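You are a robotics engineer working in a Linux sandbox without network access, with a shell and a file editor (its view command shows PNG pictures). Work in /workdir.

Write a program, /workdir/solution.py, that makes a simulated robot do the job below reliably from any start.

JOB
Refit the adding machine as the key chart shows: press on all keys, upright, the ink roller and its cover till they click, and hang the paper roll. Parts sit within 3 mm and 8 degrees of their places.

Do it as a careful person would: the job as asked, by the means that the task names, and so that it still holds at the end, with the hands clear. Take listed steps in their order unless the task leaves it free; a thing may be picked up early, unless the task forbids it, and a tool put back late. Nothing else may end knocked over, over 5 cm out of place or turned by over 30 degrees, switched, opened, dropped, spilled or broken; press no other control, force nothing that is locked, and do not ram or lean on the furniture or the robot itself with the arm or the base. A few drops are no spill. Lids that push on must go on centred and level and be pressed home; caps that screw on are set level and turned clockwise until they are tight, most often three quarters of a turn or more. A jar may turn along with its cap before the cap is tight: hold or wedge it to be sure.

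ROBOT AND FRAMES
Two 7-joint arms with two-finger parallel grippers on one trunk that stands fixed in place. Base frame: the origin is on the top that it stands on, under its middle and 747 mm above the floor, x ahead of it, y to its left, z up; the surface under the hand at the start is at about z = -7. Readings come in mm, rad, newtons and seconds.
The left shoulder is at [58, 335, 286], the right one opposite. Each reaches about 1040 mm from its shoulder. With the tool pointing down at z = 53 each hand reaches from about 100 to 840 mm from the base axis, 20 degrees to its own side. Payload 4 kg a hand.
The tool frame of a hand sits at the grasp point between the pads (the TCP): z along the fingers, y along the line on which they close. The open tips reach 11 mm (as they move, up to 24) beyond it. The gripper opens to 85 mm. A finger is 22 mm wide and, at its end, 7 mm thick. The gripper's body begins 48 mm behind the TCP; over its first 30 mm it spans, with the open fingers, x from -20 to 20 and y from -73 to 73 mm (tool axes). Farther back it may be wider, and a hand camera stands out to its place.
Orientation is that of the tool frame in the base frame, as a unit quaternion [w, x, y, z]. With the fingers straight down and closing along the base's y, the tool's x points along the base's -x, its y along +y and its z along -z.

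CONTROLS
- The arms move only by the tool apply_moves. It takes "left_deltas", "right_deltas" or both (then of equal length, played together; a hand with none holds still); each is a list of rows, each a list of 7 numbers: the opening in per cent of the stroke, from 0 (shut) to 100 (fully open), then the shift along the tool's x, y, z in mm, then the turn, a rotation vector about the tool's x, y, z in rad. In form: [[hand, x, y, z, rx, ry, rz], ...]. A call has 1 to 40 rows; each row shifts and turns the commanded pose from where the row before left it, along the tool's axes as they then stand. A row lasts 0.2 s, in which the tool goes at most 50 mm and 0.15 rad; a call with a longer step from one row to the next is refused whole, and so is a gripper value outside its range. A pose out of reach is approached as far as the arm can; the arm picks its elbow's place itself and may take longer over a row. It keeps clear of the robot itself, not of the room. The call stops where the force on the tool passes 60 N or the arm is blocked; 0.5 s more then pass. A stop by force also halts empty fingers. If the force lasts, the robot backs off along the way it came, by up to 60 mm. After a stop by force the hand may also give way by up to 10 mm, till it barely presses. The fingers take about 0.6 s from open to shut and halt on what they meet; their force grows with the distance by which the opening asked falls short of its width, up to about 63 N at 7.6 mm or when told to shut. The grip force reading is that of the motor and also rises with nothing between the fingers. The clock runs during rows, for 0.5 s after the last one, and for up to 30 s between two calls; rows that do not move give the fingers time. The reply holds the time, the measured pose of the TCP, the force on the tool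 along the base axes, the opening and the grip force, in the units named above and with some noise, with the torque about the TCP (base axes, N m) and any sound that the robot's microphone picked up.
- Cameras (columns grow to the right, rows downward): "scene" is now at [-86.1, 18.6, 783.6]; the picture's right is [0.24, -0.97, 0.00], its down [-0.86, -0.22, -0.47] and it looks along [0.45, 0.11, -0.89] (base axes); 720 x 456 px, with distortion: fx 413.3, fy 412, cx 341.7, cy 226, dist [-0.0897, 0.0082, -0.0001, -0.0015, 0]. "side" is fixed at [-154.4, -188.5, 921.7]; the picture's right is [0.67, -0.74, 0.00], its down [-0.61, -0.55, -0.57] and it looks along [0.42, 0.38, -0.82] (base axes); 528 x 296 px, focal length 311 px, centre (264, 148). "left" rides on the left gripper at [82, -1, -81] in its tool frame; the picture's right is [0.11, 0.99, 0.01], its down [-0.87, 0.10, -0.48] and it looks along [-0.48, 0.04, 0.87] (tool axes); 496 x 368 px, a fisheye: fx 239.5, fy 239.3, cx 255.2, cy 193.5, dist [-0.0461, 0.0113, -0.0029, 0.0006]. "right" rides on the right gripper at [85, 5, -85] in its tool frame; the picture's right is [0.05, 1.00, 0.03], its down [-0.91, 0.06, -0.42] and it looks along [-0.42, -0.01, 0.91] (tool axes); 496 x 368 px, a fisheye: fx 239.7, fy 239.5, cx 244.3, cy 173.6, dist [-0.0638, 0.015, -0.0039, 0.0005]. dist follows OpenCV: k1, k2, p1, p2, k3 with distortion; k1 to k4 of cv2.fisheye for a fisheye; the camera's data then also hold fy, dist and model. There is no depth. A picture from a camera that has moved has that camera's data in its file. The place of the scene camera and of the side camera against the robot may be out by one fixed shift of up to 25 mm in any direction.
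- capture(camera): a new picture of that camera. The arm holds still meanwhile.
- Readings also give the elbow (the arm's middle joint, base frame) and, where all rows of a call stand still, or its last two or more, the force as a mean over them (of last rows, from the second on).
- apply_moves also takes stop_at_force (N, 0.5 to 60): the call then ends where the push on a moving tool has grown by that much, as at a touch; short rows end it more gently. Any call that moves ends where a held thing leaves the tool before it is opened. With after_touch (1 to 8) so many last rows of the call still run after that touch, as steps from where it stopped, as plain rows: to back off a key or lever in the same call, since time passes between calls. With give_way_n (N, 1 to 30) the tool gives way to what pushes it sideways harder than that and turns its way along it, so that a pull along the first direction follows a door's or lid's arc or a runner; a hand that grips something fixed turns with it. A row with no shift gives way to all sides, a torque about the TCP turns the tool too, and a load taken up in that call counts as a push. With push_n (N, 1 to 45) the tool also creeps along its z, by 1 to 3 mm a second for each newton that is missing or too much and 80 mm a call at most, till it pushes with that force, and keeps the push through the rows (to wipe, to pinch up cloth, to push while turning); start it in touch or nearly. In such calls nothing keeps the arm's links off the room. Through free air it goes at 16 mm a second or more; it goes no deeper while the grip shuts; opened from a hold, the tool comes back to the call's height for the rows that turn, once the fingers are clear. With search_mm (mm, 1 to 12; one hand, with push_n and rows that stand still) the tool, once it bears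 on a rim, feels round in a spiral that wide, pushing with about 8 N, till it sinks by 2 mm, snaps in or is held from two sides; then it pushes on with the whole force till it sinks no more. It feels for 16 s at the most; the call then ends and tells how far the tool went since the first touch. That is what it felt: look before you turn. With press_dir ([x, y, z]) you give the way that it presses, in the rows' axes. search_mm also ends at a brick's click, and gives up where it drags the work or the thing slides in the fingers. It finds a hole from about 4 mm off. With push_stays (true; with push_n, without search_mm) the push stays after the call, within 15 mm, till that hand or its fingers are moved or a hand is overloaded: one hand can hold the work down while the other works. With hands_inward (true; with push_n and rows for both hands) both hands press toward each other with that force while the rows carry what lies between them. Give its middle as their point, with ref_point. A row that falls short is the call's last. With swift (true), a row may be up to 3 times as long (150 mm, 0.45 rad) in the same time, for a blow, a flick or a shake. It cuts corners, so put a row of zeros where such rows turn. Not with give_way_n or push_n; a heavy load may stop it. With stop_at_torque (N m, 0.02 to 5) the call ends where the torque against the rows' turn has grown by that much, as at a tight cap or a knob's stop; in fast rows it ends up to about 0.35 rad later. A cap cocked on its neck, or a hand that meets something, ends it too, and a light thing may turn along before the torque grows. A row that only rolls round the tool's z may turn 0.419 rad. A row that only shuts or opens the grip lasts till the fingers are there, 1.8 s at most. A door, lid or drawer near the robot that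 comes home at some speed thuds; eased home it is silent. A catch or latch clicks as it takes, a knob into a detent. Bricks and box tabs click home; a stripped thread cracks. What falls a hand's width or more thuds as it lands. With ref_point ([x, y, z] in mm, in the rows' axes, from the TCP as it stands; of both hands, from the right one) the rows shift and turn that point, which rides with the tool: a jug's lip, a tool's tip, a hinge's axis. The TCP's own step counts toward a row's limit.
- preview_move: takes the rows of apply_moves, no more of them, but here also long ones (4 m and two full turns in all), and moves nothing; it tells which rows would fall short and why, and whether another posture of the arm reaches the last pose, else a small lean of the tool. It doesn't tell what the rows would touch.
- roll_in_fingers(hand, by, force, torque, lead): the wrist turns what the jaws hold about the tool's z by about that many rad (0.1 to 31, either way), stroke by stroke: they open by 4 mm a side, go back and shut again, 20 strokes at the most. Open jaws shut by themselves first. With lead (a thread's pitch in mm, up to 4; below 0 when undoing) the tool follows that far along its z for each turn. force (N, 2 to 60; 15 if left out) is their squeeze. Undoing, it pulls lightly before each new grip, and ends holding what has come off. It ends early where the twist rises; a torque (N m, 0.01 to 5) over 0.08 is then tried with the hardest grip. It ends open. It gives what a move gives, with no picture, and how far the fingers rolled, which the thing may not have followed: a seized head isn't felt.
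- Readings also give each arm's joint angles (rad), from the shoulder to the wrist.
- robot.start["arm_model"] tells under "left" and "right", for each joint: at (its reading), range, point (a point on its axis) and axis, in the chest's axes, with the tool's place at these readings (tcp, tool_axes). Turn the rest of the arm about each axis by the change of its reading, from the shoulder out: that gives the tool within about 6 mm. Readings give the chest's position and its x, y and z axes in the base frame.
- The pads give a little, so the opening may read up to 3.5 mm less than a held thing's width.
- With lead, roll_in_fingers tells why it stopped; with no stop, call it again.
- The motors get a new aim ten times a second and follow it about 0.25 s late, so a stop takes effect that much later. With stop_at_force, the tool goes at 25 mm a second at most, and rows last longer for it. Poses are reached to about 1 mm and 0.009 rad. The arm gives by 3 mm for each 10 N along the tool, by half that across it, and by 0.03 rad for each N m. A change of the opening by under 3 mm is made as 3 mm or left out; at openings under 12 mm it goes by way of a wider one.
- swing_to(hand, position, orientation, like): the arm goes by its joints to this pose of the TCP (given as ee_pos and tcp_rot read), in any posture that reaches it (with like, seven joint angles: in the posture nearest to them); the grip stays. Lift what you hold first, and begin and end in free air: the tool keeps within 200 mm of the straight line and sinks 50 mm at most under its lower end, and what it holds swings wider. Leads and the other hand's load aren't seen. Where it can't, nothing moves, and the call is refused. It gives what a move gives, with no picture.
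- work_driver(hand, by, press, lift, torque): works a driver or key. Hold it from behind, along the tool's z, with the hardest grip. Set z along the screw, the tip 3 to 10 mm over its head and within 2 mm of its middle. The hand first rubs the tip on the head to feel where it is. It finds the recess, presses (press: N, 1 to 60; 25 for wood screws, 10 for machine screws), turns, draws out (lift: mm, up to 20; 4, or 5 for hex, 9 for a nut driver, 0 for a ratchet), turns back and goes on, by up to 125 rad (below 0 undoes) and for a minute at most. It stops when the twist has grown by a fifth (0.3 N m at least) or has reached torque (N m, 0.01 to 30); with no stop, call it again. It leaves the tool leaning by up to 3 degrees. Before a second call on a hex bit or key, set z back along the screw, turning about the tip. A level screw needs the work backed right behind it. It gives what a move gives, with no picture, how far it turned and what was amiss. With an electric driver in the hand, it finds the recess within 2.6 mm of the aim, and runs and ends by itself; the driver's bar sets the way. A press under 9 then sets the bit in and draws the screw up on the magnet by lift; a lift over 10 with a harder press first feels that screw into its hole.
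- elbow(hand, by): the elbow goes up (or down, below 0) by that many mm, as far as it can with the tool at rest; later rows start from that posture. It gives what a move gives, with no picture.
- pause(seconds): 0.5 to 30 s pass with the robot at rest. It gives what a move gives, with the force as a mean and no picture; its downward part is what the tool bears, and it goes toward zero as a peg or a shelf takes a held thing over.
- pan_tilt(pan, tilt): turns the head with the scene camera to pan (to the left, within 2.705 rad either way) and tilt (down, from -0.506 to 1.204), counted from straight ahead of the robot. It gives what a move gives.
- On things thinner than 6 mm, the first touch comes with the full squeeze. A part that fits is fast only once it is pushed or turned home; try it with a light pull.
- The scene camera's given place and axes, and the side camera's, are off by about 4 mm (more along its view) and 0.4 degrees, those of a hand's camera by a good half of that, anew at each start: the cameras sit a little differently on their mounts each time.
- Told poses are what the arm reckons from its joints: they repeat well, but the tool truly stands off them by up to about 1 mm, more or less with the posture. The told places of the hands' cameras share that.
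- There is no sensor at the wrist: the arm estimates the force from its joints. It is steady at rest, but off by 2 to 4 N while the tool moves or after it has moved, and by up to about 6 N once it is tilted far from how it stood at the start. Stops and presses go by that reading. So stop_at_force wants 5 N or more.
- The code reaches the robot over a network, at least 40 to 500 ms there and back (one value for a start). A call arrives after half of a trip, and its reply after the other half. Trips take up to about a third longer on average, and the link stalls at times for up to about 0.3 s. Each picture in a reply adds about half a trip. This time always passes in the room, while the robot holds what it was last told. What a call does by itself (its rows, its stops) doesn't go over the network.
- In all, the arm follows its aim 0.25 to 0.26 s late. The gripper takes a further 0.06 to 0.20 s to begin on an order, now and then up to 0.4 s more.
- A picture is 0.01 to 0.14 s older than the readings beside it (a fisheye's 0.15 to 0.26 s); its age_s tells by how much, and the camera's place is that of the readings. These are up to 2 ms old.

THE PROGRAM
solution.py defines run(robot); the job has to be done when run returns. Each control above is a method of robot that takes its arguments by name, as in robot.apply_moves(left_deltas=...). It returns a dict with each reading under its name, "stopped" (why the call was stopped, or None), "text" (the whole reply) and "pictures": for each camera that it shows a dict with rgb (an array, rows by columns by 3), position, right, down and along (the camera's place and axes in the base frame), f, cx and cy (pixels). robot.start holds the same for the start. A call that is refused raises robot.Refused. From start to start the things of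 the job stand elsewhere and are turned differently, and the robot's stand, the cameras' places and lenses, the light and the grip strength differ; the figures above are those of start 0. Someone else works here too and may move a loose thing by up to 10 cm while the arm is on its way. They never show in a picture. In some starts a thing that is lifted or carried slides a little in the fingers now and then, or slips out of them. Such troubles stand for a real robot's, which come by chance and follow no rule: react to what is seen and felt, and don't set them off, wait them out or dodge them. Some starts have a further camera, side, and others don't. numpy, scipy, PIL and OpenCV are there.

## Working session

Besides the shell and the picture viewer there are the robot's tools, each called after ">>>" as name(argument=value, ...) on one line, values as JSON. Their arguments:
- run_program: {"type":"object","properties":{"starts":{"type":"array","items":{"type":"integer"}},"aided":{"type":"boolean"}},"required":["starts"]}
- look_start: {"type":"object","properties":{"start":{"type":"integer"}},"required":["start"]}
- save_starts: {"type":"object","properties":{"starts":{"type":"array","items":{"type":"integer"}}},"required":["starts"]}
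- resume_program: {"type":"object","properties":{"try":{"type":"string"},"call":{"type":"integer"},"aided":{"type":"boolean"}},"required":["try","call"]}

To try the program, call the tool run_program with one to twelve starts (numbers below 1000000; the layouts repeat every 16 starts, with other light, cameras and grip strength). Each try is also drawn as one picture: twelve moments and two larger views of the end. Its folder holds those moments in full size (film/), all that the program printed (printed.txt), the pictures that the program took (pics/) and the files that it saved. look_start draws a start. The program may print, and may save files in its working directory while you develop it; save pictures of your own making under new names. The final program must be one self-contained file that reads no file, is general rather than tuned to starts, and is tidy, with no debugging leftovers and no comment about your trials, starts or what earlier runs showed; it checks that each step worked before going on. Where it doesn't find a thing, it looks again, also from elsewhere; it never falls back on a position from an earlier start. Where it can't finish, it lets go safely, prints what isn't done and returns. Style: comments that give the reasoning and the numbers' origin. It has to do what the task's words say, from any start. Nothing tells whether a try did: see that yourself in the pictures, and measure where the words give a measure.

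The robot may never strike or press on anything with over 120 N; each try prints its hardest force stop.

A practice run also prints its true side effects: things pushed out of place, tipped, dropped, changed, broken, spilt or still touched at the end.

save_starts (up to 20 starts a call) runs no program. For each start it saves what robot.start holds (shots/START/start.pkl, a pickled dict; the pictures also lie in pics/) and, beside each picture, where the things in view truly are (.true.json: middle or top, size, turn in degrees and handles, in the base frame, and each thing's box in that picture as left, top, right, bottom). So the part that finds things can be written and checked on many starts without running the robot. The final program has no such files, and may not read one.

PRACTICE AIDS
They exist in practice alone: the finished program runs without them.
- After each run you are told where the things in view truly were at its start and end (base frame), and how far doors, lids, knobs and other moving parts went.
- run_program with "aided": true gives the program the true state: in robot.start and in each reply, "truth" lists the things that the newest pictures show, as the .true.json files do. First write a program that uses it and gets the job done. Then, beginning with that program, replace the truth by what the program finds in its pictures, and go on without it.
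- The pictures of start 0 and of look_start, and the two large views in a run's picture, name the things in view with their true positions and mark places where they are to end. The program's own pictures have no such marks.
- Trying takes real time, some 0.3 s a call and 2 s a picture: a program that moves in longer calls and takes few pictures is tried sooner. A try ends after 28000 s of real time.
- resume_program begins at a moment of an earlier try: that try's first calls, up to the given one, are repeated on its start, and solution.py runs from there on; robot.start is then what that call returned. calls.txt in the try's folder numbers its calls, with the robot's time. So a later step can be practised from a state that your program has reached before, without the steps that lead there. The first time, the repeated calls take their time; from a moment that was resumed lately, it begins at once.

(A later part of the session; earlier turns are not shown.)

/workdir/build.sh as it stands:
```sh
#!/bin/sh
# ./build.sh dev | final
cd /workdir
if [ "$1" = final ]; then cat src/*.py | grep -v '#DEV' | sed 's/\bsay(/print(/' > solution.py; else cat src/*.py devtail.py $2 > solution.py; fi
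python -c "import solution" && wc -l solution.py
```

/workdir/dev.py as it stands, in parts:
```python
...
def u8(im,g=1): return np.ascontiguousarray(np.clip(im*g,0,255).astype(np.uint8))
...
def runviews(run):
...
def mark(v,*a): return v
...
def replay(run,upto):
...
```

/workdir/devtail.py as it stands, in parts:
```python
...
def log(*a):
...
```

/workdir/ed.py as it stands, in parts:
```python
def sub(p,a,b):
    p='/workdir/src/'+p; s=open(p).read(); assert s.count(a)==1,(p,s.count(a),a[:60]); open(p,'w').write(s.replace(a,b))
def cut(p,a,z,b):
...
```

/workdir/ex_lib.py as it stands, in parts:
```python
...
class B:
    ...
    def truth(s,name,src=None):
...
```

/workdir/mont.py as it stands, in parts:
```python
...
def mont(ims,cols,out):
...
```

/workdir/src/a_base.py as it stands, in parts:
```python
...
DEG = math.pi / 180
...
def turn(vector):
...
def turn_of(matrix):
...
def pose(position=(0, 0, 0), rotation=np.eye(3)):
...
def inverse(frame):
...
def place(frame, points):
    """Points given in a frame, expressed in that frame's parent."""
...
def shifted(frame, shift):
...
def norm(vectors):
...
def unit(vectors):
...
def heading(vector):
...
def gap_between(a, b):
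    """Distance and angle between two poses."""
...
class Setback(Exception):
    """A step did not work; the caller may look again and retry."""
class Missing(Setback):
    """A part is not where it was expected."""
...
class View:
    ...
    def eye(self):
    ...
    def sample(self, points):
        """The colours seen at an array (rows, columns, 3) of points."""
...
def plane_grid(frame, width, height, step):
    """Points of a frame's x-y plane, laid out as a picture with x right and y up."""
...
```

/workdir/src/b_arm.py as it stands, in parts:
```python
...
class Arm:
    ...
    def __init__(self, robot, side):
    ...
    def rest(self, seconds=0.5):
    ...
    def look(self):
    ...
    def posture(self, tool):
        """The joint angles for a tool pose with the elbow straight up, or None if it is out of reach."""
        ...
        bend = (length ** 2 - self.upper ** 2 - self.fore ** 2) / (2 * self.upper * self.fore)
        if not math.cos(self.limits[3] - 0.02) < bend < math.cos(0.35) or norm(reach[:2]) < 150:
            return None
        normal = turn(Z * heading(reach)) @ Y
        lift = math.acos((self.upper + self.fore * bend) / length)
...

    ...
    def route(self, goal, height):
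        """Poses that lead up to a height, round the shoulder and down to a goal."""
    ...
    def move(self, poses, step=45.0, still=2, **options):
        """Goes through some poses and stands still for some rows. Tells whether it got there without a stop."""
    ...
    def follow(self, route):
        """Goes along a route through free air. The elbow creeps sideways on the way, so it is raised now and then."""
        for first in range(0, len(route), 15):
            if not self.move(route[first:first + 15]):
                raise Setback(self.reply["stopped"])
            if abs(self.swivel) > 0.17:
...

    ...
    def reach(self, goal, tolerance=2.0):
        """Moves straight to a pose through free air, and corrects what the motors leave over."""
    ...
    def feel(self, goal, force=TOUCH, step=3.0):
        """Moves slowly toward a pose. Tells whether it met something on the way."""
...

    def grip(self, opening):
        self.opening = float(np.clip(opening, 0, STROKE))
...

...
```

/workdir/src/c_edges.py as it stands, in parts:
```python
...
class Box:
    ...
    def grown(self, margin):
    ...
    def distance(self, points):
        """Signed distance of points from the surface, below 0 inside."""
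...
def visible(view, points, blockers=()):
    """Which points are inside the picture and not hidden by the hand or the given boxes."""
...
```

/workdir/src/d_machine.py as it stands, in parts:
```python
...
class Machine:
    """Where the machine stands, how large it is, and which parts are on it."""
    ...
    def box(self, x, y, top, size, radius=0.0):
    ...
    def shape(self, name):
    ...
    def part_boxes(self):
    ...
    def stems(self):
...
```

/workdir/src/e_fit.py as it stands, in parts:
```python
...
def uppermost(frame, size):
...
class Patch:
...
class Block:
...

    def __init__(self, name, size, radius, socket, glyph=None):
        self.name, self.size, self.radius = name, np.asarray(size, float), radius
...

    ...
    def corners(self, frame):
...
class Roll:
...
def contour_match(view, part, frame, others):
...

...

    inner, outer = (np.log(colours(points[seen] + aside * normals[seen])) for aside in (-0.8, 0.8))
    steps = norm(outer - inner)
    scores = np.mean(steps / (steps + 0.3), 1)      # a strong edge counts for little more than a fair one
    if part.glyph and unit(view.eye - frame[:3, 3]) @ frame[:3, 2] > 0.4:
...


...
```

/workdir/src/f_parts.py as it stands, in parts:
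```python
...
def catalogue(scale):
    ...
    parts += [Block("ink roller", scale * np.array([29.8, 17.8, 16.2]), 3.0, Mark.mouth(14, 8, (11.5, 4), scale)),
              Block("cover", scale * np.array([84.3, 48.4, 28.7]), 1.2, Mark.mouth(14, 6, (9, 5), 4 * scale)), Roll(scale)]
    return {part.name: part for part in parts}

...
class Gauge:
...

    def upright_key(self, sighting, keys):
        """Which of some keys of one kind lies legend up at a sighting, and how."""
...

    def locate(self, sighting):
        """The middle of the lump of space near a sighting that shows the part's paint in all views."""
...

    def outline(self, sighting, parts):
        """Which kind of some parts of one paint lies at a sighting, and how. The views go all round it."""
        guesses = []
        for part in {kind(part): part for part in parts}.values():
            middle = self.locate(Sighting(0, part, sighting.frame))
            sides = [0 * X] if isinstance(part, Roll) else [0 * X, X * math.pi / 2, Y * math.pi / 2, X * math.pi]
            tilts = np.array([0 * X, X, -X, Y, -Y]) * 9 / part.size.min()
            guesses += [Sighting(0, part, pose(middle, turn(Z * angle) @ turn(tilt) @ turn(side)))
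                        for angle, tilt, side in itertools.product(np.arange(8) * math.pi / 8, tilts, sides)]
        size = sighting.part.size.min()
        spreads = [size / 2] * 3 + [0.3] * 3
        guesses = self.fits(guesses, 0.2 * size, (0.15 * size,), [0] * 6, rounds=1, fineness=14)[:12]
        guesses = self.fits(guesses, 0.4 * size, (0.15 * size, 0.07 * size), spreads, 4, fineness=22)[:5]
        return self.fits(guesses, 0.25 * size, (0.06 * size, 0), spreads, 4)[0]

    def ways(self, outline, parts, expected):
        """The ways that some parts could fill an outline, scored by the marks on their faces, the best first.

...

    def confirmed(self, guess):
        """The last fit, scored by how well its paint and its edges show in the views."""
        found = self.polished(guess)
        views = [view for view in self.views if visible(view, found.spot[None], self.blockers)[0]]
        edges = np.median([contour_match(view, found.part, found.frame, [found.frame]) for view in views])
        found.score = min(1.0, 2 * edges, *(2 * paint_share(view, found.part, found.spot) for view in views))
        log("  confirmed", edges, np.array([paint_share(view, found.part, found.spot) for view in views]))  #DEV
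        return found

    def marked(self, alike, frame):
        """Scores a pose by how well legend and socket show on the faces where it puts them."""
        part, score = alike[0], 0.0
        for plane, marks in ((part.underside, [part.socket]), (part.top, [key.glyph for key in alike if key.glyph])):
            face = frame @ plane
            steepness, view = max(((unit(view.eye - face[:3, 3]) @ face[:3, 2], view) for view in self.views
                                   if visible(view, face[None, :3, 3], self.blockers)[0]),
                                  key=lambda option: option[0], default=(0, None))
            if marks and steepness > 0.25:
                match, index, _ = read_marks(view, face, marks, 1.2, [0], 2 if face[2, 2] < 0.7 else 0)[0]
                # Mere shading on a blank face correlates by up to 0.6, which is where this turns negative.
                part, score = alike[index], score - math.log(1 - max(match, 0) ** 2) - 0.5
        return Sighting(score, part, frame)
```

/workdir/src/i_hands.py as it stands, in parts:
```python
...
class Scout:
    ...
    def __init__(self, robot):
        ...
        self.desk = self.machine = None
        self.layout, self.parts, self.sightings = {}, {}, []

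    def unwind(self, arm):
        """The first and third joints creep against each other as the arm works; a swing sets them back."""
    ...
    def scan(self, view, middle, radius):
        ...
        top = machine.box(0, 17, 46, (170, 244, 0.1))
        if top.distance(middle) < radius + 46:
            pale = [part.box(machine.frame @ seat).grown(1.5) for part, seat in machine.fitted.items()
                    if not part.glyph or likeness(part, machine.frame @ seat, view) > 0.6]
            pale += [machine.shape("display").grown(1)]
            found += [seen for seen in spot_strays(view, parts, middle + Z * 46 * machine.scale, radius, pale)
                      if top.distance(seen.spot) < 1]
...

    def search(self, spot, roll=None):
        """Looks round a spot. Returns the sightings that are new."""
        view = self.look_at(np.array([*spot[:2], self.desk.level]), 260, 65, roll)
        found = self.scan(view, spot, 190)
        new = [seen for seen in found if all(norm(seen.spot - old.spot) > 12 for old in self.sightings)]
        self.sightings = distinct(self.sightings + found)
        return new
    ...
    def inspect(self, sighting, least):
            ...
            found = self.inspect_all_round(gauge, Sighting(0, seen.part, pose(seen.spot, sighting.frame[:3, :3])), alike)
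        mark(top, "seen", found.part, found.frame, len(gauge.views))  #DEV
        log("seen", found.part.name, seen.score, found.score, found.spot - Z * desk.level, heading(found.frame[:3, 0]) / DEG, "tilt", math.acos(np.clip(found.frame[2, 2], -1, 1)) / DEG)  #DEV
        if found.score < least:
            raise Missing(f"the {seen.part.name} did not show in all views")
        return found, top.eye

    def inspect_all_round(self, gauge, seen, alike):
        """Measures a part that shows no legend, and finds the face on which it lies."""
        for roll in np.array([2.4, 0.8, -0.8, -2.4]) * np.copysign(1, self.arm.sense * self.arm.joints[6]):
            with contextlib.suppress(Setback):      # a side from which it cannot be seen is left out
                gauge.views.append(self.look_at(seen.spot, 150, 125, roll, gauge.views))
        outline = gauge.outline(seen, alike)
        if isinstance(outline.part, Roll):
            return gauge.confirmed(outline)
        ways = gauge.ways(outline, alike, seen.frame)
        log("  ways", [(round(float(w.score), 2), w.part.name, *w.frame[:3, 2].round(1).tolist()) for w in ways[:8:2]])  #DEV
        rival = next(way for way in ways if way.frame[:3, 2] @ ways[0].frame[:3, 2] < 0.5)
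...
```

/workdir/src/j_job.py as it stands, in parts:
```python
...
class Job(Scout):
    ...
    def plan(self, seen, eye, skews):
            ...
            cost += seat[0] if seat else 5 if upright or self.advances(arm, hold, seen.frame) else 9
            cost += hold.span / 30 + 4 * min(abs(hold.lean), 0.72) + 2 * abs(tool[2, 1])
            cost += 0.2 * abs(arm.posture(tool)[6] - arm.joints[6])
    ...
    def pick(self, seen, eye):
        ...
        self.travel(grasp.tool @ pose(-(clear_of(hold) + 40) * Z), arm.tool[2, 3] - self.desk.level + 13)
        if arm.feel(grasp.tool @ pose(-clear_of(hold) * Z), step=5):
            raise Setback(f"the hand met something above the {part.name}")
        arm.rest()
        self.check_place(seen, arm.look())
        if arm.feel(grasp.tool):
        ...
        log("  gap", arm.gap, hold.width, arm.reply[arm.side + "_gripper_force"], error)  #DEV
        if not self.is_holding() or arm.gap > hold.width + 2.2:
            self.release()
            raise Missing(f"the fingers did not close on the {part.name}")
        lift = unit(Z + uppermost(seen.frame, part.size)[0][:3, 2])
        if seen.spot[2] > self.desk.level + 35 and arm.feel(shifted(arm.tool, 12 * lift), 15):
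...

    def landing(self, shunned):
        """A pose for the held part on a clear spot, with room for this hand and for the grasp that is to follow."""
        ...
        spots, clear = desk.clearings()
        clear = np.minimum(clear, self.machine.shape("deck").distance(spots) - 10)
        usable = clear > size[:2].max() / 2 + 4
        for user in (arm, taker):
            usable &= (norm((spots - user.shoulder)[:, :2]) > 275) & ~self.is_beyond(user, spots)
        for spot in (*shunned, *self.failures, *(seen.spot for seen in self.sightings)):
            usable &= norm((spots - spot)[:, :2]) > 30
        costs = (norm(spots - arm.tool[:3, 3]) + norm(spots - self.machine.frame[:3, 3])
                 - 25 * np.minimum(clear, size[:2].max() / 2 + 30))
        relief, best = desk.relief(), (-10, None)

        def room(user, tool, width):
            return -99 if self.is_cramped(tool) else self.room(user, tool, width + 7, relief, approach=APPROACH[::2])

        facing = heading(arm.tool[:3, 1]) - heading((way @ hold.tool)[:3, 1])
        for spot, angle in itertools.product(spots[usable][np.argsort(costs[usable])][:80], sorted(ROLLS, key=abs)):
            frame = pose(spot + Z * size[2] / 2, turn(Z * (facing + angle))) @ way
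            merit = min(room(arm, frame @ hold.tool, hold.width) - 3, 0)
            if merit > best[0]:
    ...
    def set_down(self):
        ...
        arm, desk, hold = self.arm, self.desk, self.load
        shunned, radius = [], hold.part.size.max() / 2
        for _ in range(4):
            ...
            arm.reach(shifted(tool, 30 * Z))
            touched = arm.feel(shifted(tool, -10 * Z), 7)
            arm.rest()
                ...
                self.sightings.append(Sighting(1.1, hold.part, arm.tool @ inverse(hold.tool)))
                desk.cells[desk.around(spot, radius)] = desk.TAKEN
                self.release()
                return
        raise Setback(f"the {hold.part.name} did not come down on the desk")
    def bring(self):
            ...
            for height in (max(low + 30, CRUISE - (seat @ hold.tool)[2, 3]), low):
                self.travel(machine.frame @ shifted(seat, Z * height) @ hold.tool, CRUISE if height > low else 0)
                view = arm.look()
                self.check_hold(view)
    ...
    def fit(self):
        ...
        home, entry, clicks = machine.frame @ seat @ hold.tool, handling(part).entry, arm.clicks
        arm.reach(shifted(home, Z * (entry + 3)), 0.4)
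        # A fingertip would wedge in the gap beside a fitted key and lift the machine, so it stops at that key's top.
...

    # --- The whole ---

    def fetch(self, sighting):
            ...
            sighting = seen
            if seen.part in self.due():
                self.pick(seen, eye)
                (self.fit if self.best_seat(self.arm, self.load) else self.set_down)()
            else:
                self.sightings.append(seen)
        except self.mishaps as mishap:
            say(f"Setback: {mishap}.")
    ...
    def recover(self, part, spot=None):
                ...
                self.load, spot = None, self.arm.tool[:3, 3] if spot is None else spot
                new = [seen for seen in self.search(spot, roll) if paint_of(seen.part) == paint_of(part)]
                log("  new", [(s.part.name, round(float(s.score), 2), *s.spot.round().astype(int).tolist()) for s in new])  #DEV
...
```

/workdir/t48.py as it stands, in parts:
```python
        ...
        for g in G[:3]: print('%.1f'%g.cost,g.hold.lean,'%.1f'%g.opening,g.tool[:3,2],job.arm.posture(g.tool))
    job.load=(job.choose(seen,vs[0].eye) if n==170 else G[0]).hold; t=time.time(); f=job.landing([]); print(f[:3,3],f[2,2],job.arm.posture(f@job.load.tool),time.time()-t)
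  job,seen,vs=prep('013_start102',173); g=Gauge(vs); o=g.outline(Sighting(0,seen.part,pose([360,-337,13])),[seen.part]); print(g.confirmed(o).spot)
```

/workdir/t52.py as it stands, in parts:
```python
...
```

```bash
cd /workdir && cat ed.py && cp -r src src_old3 && cat > /tmp/e1.py <<'E'
import sys; sys.path.insert(0,'/workdir')
from ed import *
# --- arm
sub('b_arm.py','''        if not math.cos(self.limits[3] - 0.02) < bend < math.cos(0.35) or norm(reach[:2]) < 150:
            return None
''','''        if not math.cos(self.limits[3] - 0.02) < bend < math.cos(0.35):
            return None
        if norm(reach[:2]) < 150 or abs(heading(reach)) > 1.7:      # no camera shows what is behind the robot
            return None
''')
sub('b_arm.py','''        for first in range(0, len(route), 15):
            if not self.move(route[first:first + 15]):
''','''        for first in range(0, len(route), 7):
            if not self.move(route[first:first + 7], still=2 * (first + 7 >= len(route))):
''')
sub('b_arm.py','''    def grip(self, opening):''','''    def approach(self, goal, tolerance=2.0):
        """Goes to a pose that should be free, feeling its way in case it is not."""
        touched = self.feel(goal, step=5)
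        self.rest()
        if touched:
            raise Setback(f"the {self.side} hand met something on its way")
        self.reach(goal, tolerance)

    def grip(self, opening):''')
# --- fit
sub('e_fit.py','''    scores = np.mean(steps / (steps + 0.3), 1)      # a strong edge counts for little more than a fair one''',
'''    scores = np.sum(steps / (steps + 0.3), 1) / max(seen.sum(), 8)      # a strong edge counts little more than a fair one''')
sub('e_fit.py','''    inner, outer = (np.log(colours(points[seen] + aside * normals[seen])) for aside in (-0.8, 0.8))
    steps = norm(outer - inner)''','''    inner, outer = (np.log(colours(points + aside * normals)) for aside in (-0.8, 0.8))
    steps = norm(outer - inner)[:, seen]''')
sub('e_fit.py','def __init__(self, name, size, radius, socket, glyph=None):','def __init__(self, name, size, radius, socket=None, glyph=None):')
# --- parts
sub('f_parts.py','1.2, Mark.mouth(14, 6, (9, 5), 4 * scale)), Roll(scale)]','1.2), Roll(scale)]')
cut('f_parts.py','    def upright_key(self','    def locate(self','''    def readings(self, *where):
        """The distinct keys and turns that a legend could be, as the first view shows it."""
        matches, taken = read_legend(self.views[0], *where), []
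        for match in matches:
            if match.score > matches[0].score - 0.12 and all(
                    match.part is not other.part or gap_between(match.frame, other.frame)[1] > 25 * DEG
                    for other in taken):
                taken.append(match)
        return taken[:6]

    def upright_key(self, sighting, keys):
        """Which of some keys of one kind lies legend up at a sighting, and how."""
        key = self.polished(self.fits(self.readings(sighting.frame, keys, 5), 6, (2.2, 1, 0))[0])
        key = self.polished(self.likeliest(key, keys)[0])
        key.score = min(likeness(key.part, key.frame, view) for view in self.views)
        if read_marks(self.views[0], key.frame @ key.part.top, [key.part.socket], 0.6, [0])[0][0] > key.score:
            key.score = 0.0
        return key

    def likeliest(self, key, keys):
        """Which key fills a measured outline, and which way round. Returns it with its lead over the next best.

        The cross on the times key is only 0.7 mm off centre. So each view is fitted alone: then no error in
        a camera's place can shift the legend against the outline. Steep views count most.
        """
        guesses = self.readings(key.frame, keys, 1.2, np.arange(4) * 90 * DEG)
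        rests = np.zeros(len(guesses))
        for view in self.views:
            patch = Patch(view, key.part.corners(key.frame), 3, self.blockers, self.backdrop)
            weight = max(0, unit(view.eye - key.spot) @ key.frame[:3, 2]) ** 4
            for index, guess in enumerate(guesses if patch.share > 0.5 else ()):
                guess.frame = pose(key.spot, guess.frame[:3, :3])
                rests[index] += weight * fit_part(guess.part, [patch], guess.frame, (5, 5, 0, 0, 0, 0.2), (0,), 5)[1]
        best = guesses[rests.argmin()]
        return Sighting(key.score, best.part, best.frame), np.sort([*rests, np.inf])[1] - rests.min()

''')
cut('f_parts.py','    def outline(self','    def ways(self','''    def outline(self, sighting, parts):
        """Which kind of some parts of one paint lies at a sighting, and how. The views go all round it."""
        size, finalists = sighting.part.size.min(), []
        spreads, tilts = [size / 2] * 3 + [0.3] * 3, np.array([0 * X, X, -X, Y, -Y]) * 9 / size
        for part in {kind(part): part for part in parts}.values():
            middle = self.locate(Sighting(0, part, sighting.frame))
            sides = [np.eye(4)]
            if not isinstance(part, Roll):
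                sides += [pose(rotation=turn(side * math.pi)) for side in (X, X / 2, Y / 2)]
                sides.append(shifted(sides[-1], -Z * np.ptp(part.size) / 2))    # of a tall part, only the top may show
            guesses = [Sighting(0, part, pose(middle, turn(Z * angle) @ turn(tilt)) @ side)
                       for angle, tilt, side in itertools.product(np.arange(8) * math.pi / 8, tilts, sides)]
            guesses = self.fits(guesses, 0.2 * size, (0.15 * size,), [0] * 6, rounds=1, fineness=14)[:12]
            finalists += self.fits(guesses, 0.4 * size, (0.15 * size, 0.07 * size), spreads, 4, fineness=22)[:4]
        return self.fits(finalists, 0.25 * size, (0.06 * size, 0), spreads, 4)[0]

''')
cut('f_parts.py','    def confirmed(self',None,'''    def confirmed(self, guess):
        """The last fit, scored by how well its paint and its edges show. A neighbour may hide it in some views."""
        found = self.polished(self.fits([guess], 6, (2.2, 1, 0))[0] if guess.part.glyph else guess)
        views = [view for view in self.views if visible(view, found.spot[None], self.blockers)[0]] or self.views
        edges = np.median([contour_match(view, found.part, found.frame, [found.frame]) for view in views])
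        paint = np.median([paint_share(view, found.part, found.spot) for view in views])
        found.score = min(1.0, 2 * edges, 1.6 * paint)
        log("  confirmed", edges, np.array([paint_share(view, found.part, found.spot) for view in views]))  #DEV
        return found

    def marked(self, alike, frame):
        """Scores a pose by how well legend and socket show on the faces where it puts them."""
        part, score = alike[0], 0.0
        for plane, marks in ((part.underside, [part.socket]), (part.top, [key.glyph for key in alike if key.glyph])):
            face = frame @ plane
            steepness = {view: unit(view.eye - face[:3, 3]) @ face[:3, 2] for view in self.views}
            views = [view for view in self.views
                     if steepness[view] > 0.25 and visible(view, face[None, :3, 3], self.blockers)[0]]
            if views and not part.socket:
                # The cover is a shell. Its top is even to within 5 % in some view; its inside is not in any.
                greys = [view.sample(plane_grid(face, 18, 10, part.size[0] / 19)).mean(-1) for view in views]
                score += plane[2, 2] * (1 - 10 * min(grey.std() / grey.mean() for grey in greys))
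            elif views and marks:
                shading = 2 if face[2, 2] < 0.7 else 0
                match, index, _ = read_marks(max(views, key=steepness.get), face, marks, 1.2, [0], shading)[0]
                # Mere shading on a blank face correlates by up to 0.6, which is where this turns negative.
                part, score = alike[index], score - math.log(1 - max(match, 0) ** 2) - 0.5
        return Sighting(score, part, frame)
''')
E
python /tmp/e1.py; tail -5 src/f_parts.py
```

```text
def sub(p,a,b):
    p='/workdir/src/'+p; s=open(p).read(); assert s.count(a)==1,(p,s.count(a),a[:60]); open(p,'w').write(s.replace(a,b))
def cut(p,a,z,b):
    p='/workdir/src/'+p; s=open(p).read(); assert s.count(a)==1,(p,s.count(a),a[:60]); i=s.index(a); j=s.index(z,i); open(p,'w').write(s[:i]+b+s[j:])
            if marks and steepness > 0.25:
                match, index, _ = read_marks(view, face, marks, 1.2, [0], 2 if face[2, 2] < 0.7 else 0)[0]
                # Mere shading on a blank face correlates by up to 0.6, which is where this turns negative.
                part, score = alike[index], score - math.log(1 - max(match, 0) ** 2) - 0.5
        return Sighting(score, part, frame)Traceback (most recent call last):
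  File "/tmp/e1.py", line 88, in <module>
    cut('f_parts.py','    def confirmed(self',None,'''    def confirmed(self, guess):
    ~~~^^^^^^^^^^^^^^^^^^^^^^^^^^^^^^^^^^^^^^^^^^^^^^^^^^^^^^^^^^^^^^^^^^^^^^^^^^^^^^
            """The last fit, scored by how well its paint and its edges show. A neighbour may hide it in some views."""
            ^^^^^^^^^^^^^^^^^^^^^^^^^^^^^^^^^^^^^^^^^^^^^^^^^^^^^^^^^^^^^^^^^^^^^^^^^^^^^^^^^^^^^^^^^^^^^^^^^^^^^^^^^^^
    ...<25 lines>...
            return Sighting(score, part, frame)
            ^^^^^^^^^^^^^^^^^^^^^^^^^^^^^^^^^^^
    ''')
    ^^^^
  File "/workdir/ed.py", line 4, in cut
    p='/workdir/src/'+p; s=open(p).read(); assert s.count(a)==1,(p,s.count(a),a[:60]); i=s.index(a); j=s.index(z,i); open(p,'w').write(s[:i]+b+s[j:])
                                                                                                       ~~~~~~~^^^^^
TypeError: index() argument 1 must be str, not None
```

```bash
cd /workdir && sed -i 's/j=s.index(z,i)/j=s.index(z,i) if z else len(s)/' ed.py && python - <<'E'
s=open('/tmp/e1.py').read()
exec(s[:s.index('# --- arm')]+s[s.index("cut('f_parts.py','    def confirmed(self',None"):])
E
cat > /tmp/e2.py <<'E'
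import sys; sys.path.insert(0,'/workdir')
from ed import *
F='i_hands.py'
sub(F,'''        self.layout, self.parts, self.sightings = {}, {}, []
''','''        self.layout, self.parts, self.sightings = {}, {}, []
        self.lifted = set()     # only these parts can have fallen on the machine
''')
sub(F,'''        if top.distance(middle) < radius + 46:
''','''        fallen = [part for part in parts if part in self.lifted]
        if fallen and top.distance(middle) < radius + 46:
''')
sub(F,'spot_strays(view, parts, middle + Z * 46','spot_strays(view, fallen, middle + Z * 46')
sub(F,'''    def search(self, spot, roll=None):''','''    def search(self, spot, roll=None, radius=190):''')
sub(F,'''        found = self.scan(view, spot, 190)
        new = [seen for seen in found if all(norm(seen.spot - old.spot) > 12 for old in self.sightings)]
''','''        found = self.scan(view, spot, radius)
        new = [seen for seen in found if all(norm(seen.spot - old.spot) > 12 or paint_of(old.part) != paint_of(seen.part)
                                             for old in self.sightings)]
''')
sub(F,'''        mark(top, "seen", found.part''','''        if found.part.glyph and found.frame[2, 2] > 0.7 and found.score >= least:
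            found = self.inspect_legend(gauge, found, [key for key in alike if kind(key) == kind(found.part)])
        mark(top, "seen", found.part''')
sub(F,'''        if found.score < least:
            raise Missing(f"the {seen.part.name} did not show in all views")
        return found, top.eye
''','''        if found.score < least:
            raise Missing(f"the {seen.part.name} did not show clearly")
        return found, top.eye

    def inspect_legend(self, gauge, key, keys):
        """Adds views from above till it is clear which key this is, and which way round."""
        for roll in (2.0, 0.0, -2.0, None):
            key, lead = gauge.likeliest(key, keys)
            log("  lead", key.part.name, lead, heading(key.frame[:3, 0]) / DEG) if lead < 0.1 else 0  #DEV
            if lead > 0.06 or roll is None:     # one view leads by about 0.1, give or take 0.03
                return key
            with contextlib.suppress(Setback):
                gauge.views.append(self.look_at(key.spot, 135, 10, roll))
''')
F='j_job.py'
sub(F,'''        if arm.feel(grasp.tool @ pose(-clear_of(hold) * Z), step=5):
            raise Setback(f"the hand met something above the {part.name}")
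        arm.rest()
''','''        arm.approach(grasp.tool @ pose(-clear_of(hold) * Z), 4)
''')
sub(F,'arm.gap > hold.width + 2.2:','arm.gap > hold.span + 2.2:')
sub(F,'''        lift = unit(Z + upper''','''        self.lifted.add(part)
        lift = unit(Z + upper''')
sub(F,'''            cost += hold.span / 30 + 4''','''            cost += 2 * (abs(rest_for(hold)[2] @ part.size) > 2 * part.size.min())     # stood on end, it could topple
            cost += hold.span / 30 + 4''')
sub(F,'def landing(self, shunned):','def landing(self):')
sub(F,'''        clear = np.minimum(clear, self.machine.shape("deck").distance(spots) - 10)
''','''        for name, margin in (("deck", 10), ("forks", 35)):
            clear = np.minimum(clear, self.machine.shape(name).distance(spots) - margin)
''')
sub(F,'for spot in (*shunned, *self.failures,','for spot in (*self.failures,')
sub(F,'''                 - 25 * np.minimum(clear, size[:2].max() / 2 + 30))
''','''                 - 25 * np.minimum(clear, size[:2].max() / 2 + 30) - 8 * np.minimum(norm(spots), 220))
''')
sub(F,'''        def room(user, tool, width):
            return -99 if self.is_cramped(tool) else self.room(user, tool, width + 7, relief, approach=APPROACH[::2])
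''','''        def room(user, tool, width):
            if self.is_cramped(tool) or user.posture(shifted(tool, 60 * Z)) is None:
                return -99
            return self.room(user, tool, width + 7, relief, approach=APPROACH[::2])
''')
sub(F,'merit = min(room(arm, frame @ hold.tool, hold.width) - 3, 0)','merit = min(room(arm, frame @ hold.tool, hold.span) - 3, 0)')
cut(F,'''        shunned, radius = [], hold''','''            touched = arm.feel(shifted(tool, -10 * Z), 7)''','''        radius = hold.part.size.max() / 2
        for attempt in range(1, 5):
            frame = self.landing()
            tool, spot = frame @ hold.tool, frame[:3, 3]
            self.failures.append(spot)      # till the part is down, so that a spot that fails is not chosen again
            self.travel(shifted(tool, 60 * Z), CRUISE + radius)
            view = arm.look()
            desk.seen_from[desk.around(spot, radius + 20)] = np.inf
            desk.note(view, [box.grown(5) for box in self.carried(view)])
            if np.mean(desk.cells[desk.around(spot, radius + 8)] == desk.TAKEN) > 0.06 * attempt:
                continue
''')
sub(F,'''                desk.cells[desk.around(spot, radius)] = desk.TAKEN
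''','''                desk.cells[desk.around(spot, radius)] = desk.TAKEN
                self.failures.pop()
''')
sub(F,'''                self.travel(machine.frame @ shifted(seat, Z * height) @ hold.tool, CRUISE if height > low else 0)
''','''                (self.travel if height > low else arm.approach)(machine.frame @ shifted(seat, Z * height) @ hold.tool)
''')
sub(F,'arm.reach(shifted(home, Z * (entry + 3)), 0.4)','arm.approach(shifted(home, Z * (entry + 3)), 0.4)')
sub(F,'''            if seen.part in self.due():
                self.pick(seen, eye)
                (self.fit if self.best_seat(self.arm, self.load) else self.set_down)()
            else:
                self.sightings.append(seen)
''','''            if seen.part not in self.due():
                self.sightings.append(seen)
            elif not self.press_fallen(seen):
                self.pick(seen, eye)
                (self.fit if self.best_seat(self.arm, self.load) else self.set_down)()
''')
sub(F,'''    # --- The whole ---
''','''    def press_fallen(self, seen):
        """A part that has fallen squarely onto its own seat only needs the press. Tells whether it had."""
        part, machine = seen.part, self.machine
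        offsets = [inverse(machine.frame @ seat) @ seen.frame for seat in self.seats(part)]
        if not any(np.all(np.abs(offset[:3, 3]) < [2.5, 2.5, 6]) and norm(turn_of(offset[:3, :3])) < 0.15
                   for offset in offsets):
            return False
        for arm, hold in itertools.product((self.arm, *self.arms), holds(part, leans=[0])):
            _, seat = self.best_seat(arm, hold) or (None, None)
            if seat is not None:
                if not isinstance(part, Roll):
                    self.use(arm)
                    self.travel(shifted(machine.frame @ seat @ hold.tool, 50 * Z))
                    self.press(part, seat, 6, arm.clicks)
                machine.fitted[part] = seat
                return True
        return False

    # --- The whole ---
''')
sub(F,'self.search(spot, roll) if paint_of','self.search(spot, roll, 280 if roll else 190)\n                       if paint_of')
E
python /tmp/e2.py && sed -i 's/job.landing(\[\])/job.landing()/' t48.py && ./build.sh dev && cat > t55.py <<'E'
# re-run the all-round gauge on logged groups: t55.py run:n ...
from dev import *
from t44 import group
from t41 import draw
from t31 import tname
rows=[]
for a in sys.argv[1:]:
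  run,ns=a.split(':'); V,D=runviews(run)
  for n in map(int,ns.split(',')):
    vs,l=group(V,n); parts=catalogue(l.mscale); m=Machine(l.mframe,l.mscale); m.fitted={parts[k]:f for k,f in l.fitted.items()}
    p=parts[l.pname]; alike=[q for q in parts.values() if q not in m.fitted and paint_of(q)==paint_of(p) and bool(q.glyph)==bool(p.glyph)]
    spot=l.pframe[:3,3]; on=m.shape("deck").distance(spot-25*Z)<8 and spot[2]>m.frame[2,3]+35
    groups=[[b for b in bs if b.distance(spot)<45] for bs in (m.stems(),m.part_boxes(),[m.shape("display")])]
    g=Gauge(vs,[m.shape(k) for k in('deck','hump','plinth','forks')],[x for x in groups if x and on]); t=time.time()
    o=g.outline(Sighting(0,p,pose(spot)),alike); w=g.ways(o,alike,np.eye(4)); f=g.confirmed(w[0]); tr=l.truth.get(tname(f.part.name),{})
    print(run,n,f.part.name,'%.2f'%f.score,f.spot,f.frame[:3,2],[round(float(x.score),2) for x in w[:8:2]],'was',l.pname,spot,tr.get('centre'),'%.1fs'%(time.time()-t))
    rows+=[draw(v,f.part,f.frame,f.part.size.max()*.5+10,150,str(v.n)) for v in vs[:4]]
mont(rows,8,'v/m.png')
E
python t55.py 014_start106:83,182,239 014_start101:430,435,449,457,173 014_start105:262,271 014_start108:435,442 | grep -v confirmed
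```

```text
2390 solution.py
014_start106 83 3 1.00 [428.8  237.92  32.84] [-0.01  0.    1.  ] [1.46, -0.33, -0.33, -0.35] was 3 [428.78 238.23  36.62] [429.0, 238.0, 33.0] 12.9s
014_start106 182 3 1.00 [428.53 237.91  33.1 ] [0. 0. 1.] [1.7, -0.35, -0.35, -0.45] was 3 [428.45 238.52  38.66] [429.0, 239.0, 33.0] 6.9s
014_start106 239 3 1.00 [428.32 237.59  32.98] [0.03 0.   1.  ] [1.8, -0.35, -0.35, -0.45] was 3 [427.88 238.09  36.26] [429.0, 238.0, 33.0] 6.9s
014_start101 430 0 1.00 [184.99 142.46  36.67] [ 0.01  0.1  -1.  ] [3.07, -0.12, -1.0, -1.0] was 8 [192.57 143.87  37.59] None 12.9s
014_start101 435 0 1.00 [185.33 142.63  36.86] [ 0.01  0.1  -0.99] [2.98, -0.14, -1.0, -1.0] was 8 [193.93 143.9   37.83] None 12.8s
014_start101 449 0 0.16 [331.29 -77.71  19.43] [-0.92  0.4  -0.  ] [2.57, -0.76, -0.83, -0.88] was 8 [331.6  -77.89  34.37] None 11.9s
014_start101 457 0 0.46 [ 507.44 -188.14   16.28] [-0.68 -0.15  0.72] [-0.47, -0.5, -0.87, -0.97] was 0 [ 503.08 -174.35   19.88] None 14.9s
014_start101 173 6 1.00 [196.71 -43.41   7.08] [-0.5   0.87  0.  ] [2.4, 0.71, 0.3, -0.05] was 6 [196.68 -43.44   7.19] [197.0, -43.0, 7.0] 16.2s
014_start105 262 cover 1.00 [382.47  99.29  16.96] [ 0.92 -0.4   0.  ] [2.56, -2.56] was cover [382.45  99.29  16.95] None 8.0s
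014_start105 271 cover 1.00 [379.28   0.81  34.6 ] [ 0.91 -0.41  0.  ] [1.99, -1.99] was cover [379.27   0.83  34.57] None 7.6s
014_start108 435 ink roller 1.00 [ 262.38 -290.21    7.72] [-0. -0.  1.] [0.02, 0.0, -0.5, -0.52] was ink roller [ 262.38 -290.21    7.71] None 6.4s
014_start108 442 ink roller 1.00 [ 262.05 -289.94    7.69] [-0.  0.  1.] [0.02, -0.49, -0.5, -0.51] was ink roller [ 262.04 -289.94    7.67] None 6.4s
```

View /workdir/v/m.png

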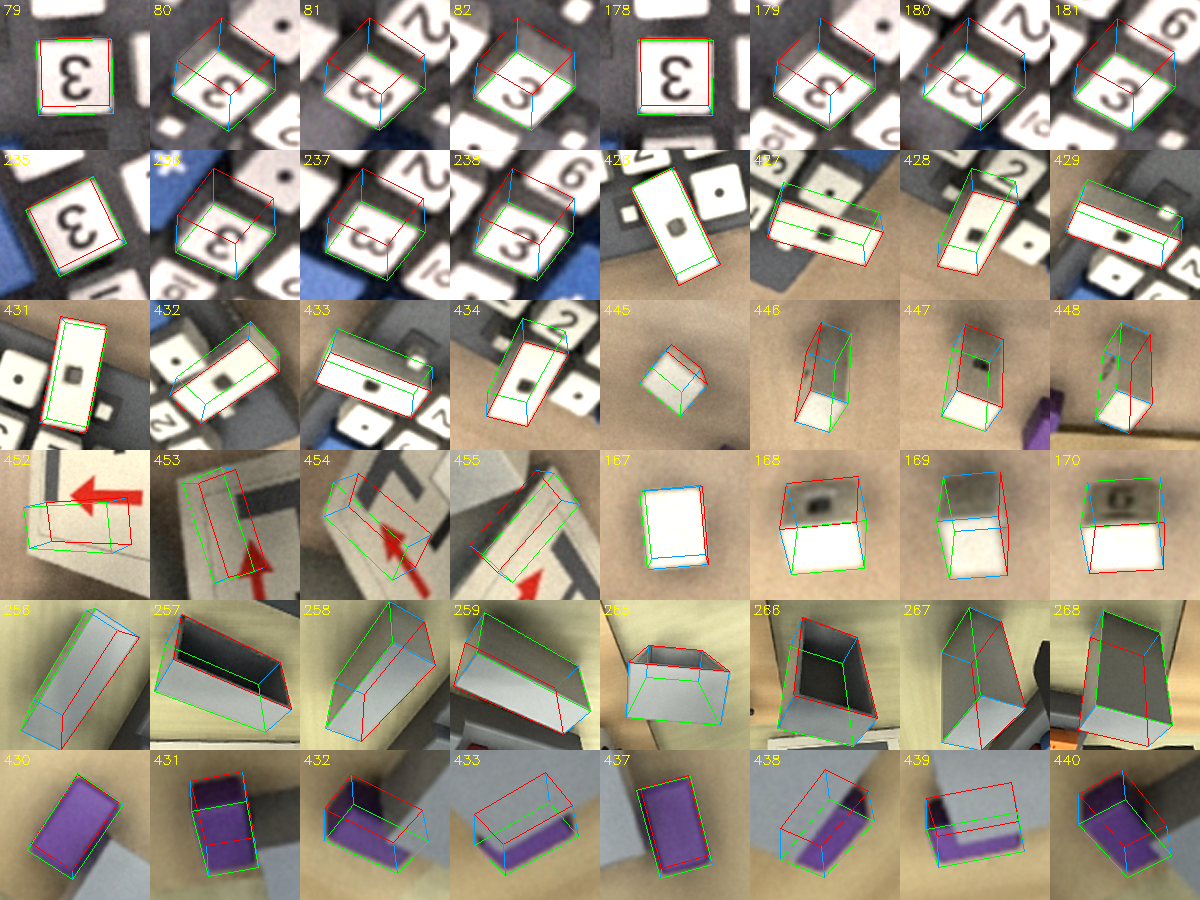

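```bash
cd /workdir && python - <<'E'
from ed import *
sub('f_parts.py','''        paint = np.median([paint_share(view, found.part, found.spot) for view in views])
''','''        lying, size = uppermost(found.frame, found.part.size)
        lit = place(lying, Z * (size[2] - 0.7 * size.min()) / 2)        # shaded flanks take on the desk's hue
        paint = np.median([paint_share(view, found.part, lit) for view in views])
''')
sub('f_parts.py','np.array([paint_share(view, found.part, found.spot) for view in views])','paint')
E
cat > t56.py <<'E'
from t54 import *
part_of=int(sys.argv[1]); out=[]
for g in G[part_of::2]:
    parts=catalogue(g['scale']); part=parts[g['name']]; vs=[mk(d) for d in g['views']]
    if len(vs)!=2: continue
    keys=[p for p in parts.values() if kind(p)==kind(part)]
    ga=Gauge(vs); k=ga.upright_key(Sighting(1,part,shifted(g['frame'],[1,-1,2])),keys); k,lead=ga.likeliest(k,keys)
    e=gap_between(k.frame,g['frame'])
    out.append('%s %.2f%s'%(g['name'][:2],lead,'' if k.part is part and e[1]<.1 and e[0]<1.5 and k.score>.8 else ' WRONG %s %s %.2f %.2f %.2f'%(g['run'],g['n'],*e,k.score)))
print(', '.join(sorted(out)))
E
(python t56.py 0 & python t56.py 1; wait) | cut -c1-1200
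python - <<'E'
from dev import *
from t45 import setarm
job,V=replay('014_start105',71); ims=[]
for n in (71,72):
    v=V[n]; m=job.machine; grid=plane_grid(m.frame@pose([0,-40,46]),120,120,1.5); pic=v.sample(grid)
    sh=lit_paints(v,pic)['white']; ims+=[cv2.resize(u8(pic,1.3),(300,300)),cv2.resize(np.dstack([sh,paints(v,pic)['white'],visible(v,grid)]).astype(np.uint8)*255,(300,300),interpolation=0)]
mont(ims,4,'v/m.png')
E
```

```text
8 0.04, 8 0.04, 8 0.04, 8 0.05, 8 0.05, 8 0.05, 8 0.05, 8 0.05, 8 0.06, 8 0.06, 8 0.06, 8 0.06, 8 0.06, 8 0.06, 8 0.06, 8 0.06, 8 0.06, 8 0.07, 8 0.07, 8 0.07, 8 0.08, 8 0.08, 8 0.10, 8 0.10, 8 0.11, 8 0.12, di 0.03, di 0.09, di 0.10, di 0.12, di 0.12, di 0.12, di 0.14, di 0.14, di 0.15, di 0.18, mi inf, mi inf, mi inf, mi inf, mi inf, mi inf, mi inf, mi inf, mi inf, mi inf, mi inf, mi inf, mi inf, mi inf, mi inf, pl 0.07, pl 0.08, pl 0.08, pl 0.09, pl 0.09, pl 0.09, pl 0.10, pl 0.10, ti 0.06, ti 0.12, ti 0.13, ti 0.13, ti 0.13, ti 0.14, ti 0.16, ti 0.17, ti 0.17, ti 0.20, ti 0.21, ti 0.21, ti 0.23, ti 0.23
8 0.03, 8 0.04, 8 0.05, 8 0.05, 8 0.05, 8 0.05, 8 0.05, 8 0.06, 8 0.06, 8 0.06, 8 0.06, 8 0.06, 8 0.06, 8 0.06, 8 0.06, 8 0.07, 8 0.07, 8 0.07, 8 0.07, 8 0.09, 8 0.09, 8 0.09, 8 0.09, 8 0.09, 8 0.10, 8 0.11, 8 0.13, di 0.07, di 0.09, di 0.11, di 0.12, di 0.12, di 0.12, di 0.13, di 0.15, di 0.17, di 0.18, di 0.18, di 0.19, mi inf, mi inf, mi inf, mi inf, mi inf, mi inf, mi inf, mi inf, mi inf, mi inf, mi inf, mi inf, mi inf, mi inf, pl 0.08, pl 0.08, pl 0.08, pl 0.09, pl 0.10, pl 0.11, pl 0.11, pl 0.11, ti 0.07, ti 0.12, ti 0.12, ti 0.13, ti 0.13, ti 0.13, ti 0.15, ti 0.16, ti 0.18, ti 0.19, ti 0.19, ti 0.21, ti 0.24
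```

View /workdir/v/m.png

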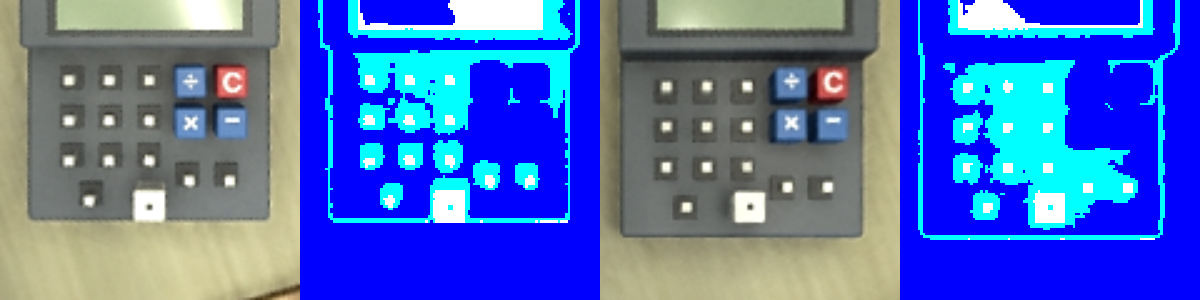

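```bash
cd /workdir && ./build.sh dev && python t52.py 014_start105:262 | head -3
```

```text
2392 solution.py
014_start105 262 cover [382.45  99.29  16.95] left machine dist 58.417675153112896 178.04109564691632
  left 1 [('10.0', 0, '37.5'), ('10.5', -0.6, '37.5'), ('10.6', -0.6108652381980153, '37.5'), ('10.6', 0, '37.5')]
  left 4 [('10.2', 0, '44.5'), ('10.2', 0, '44.5'), ('10.4', 0, '50.0'), ('10.5', 0, '50.0')]
```

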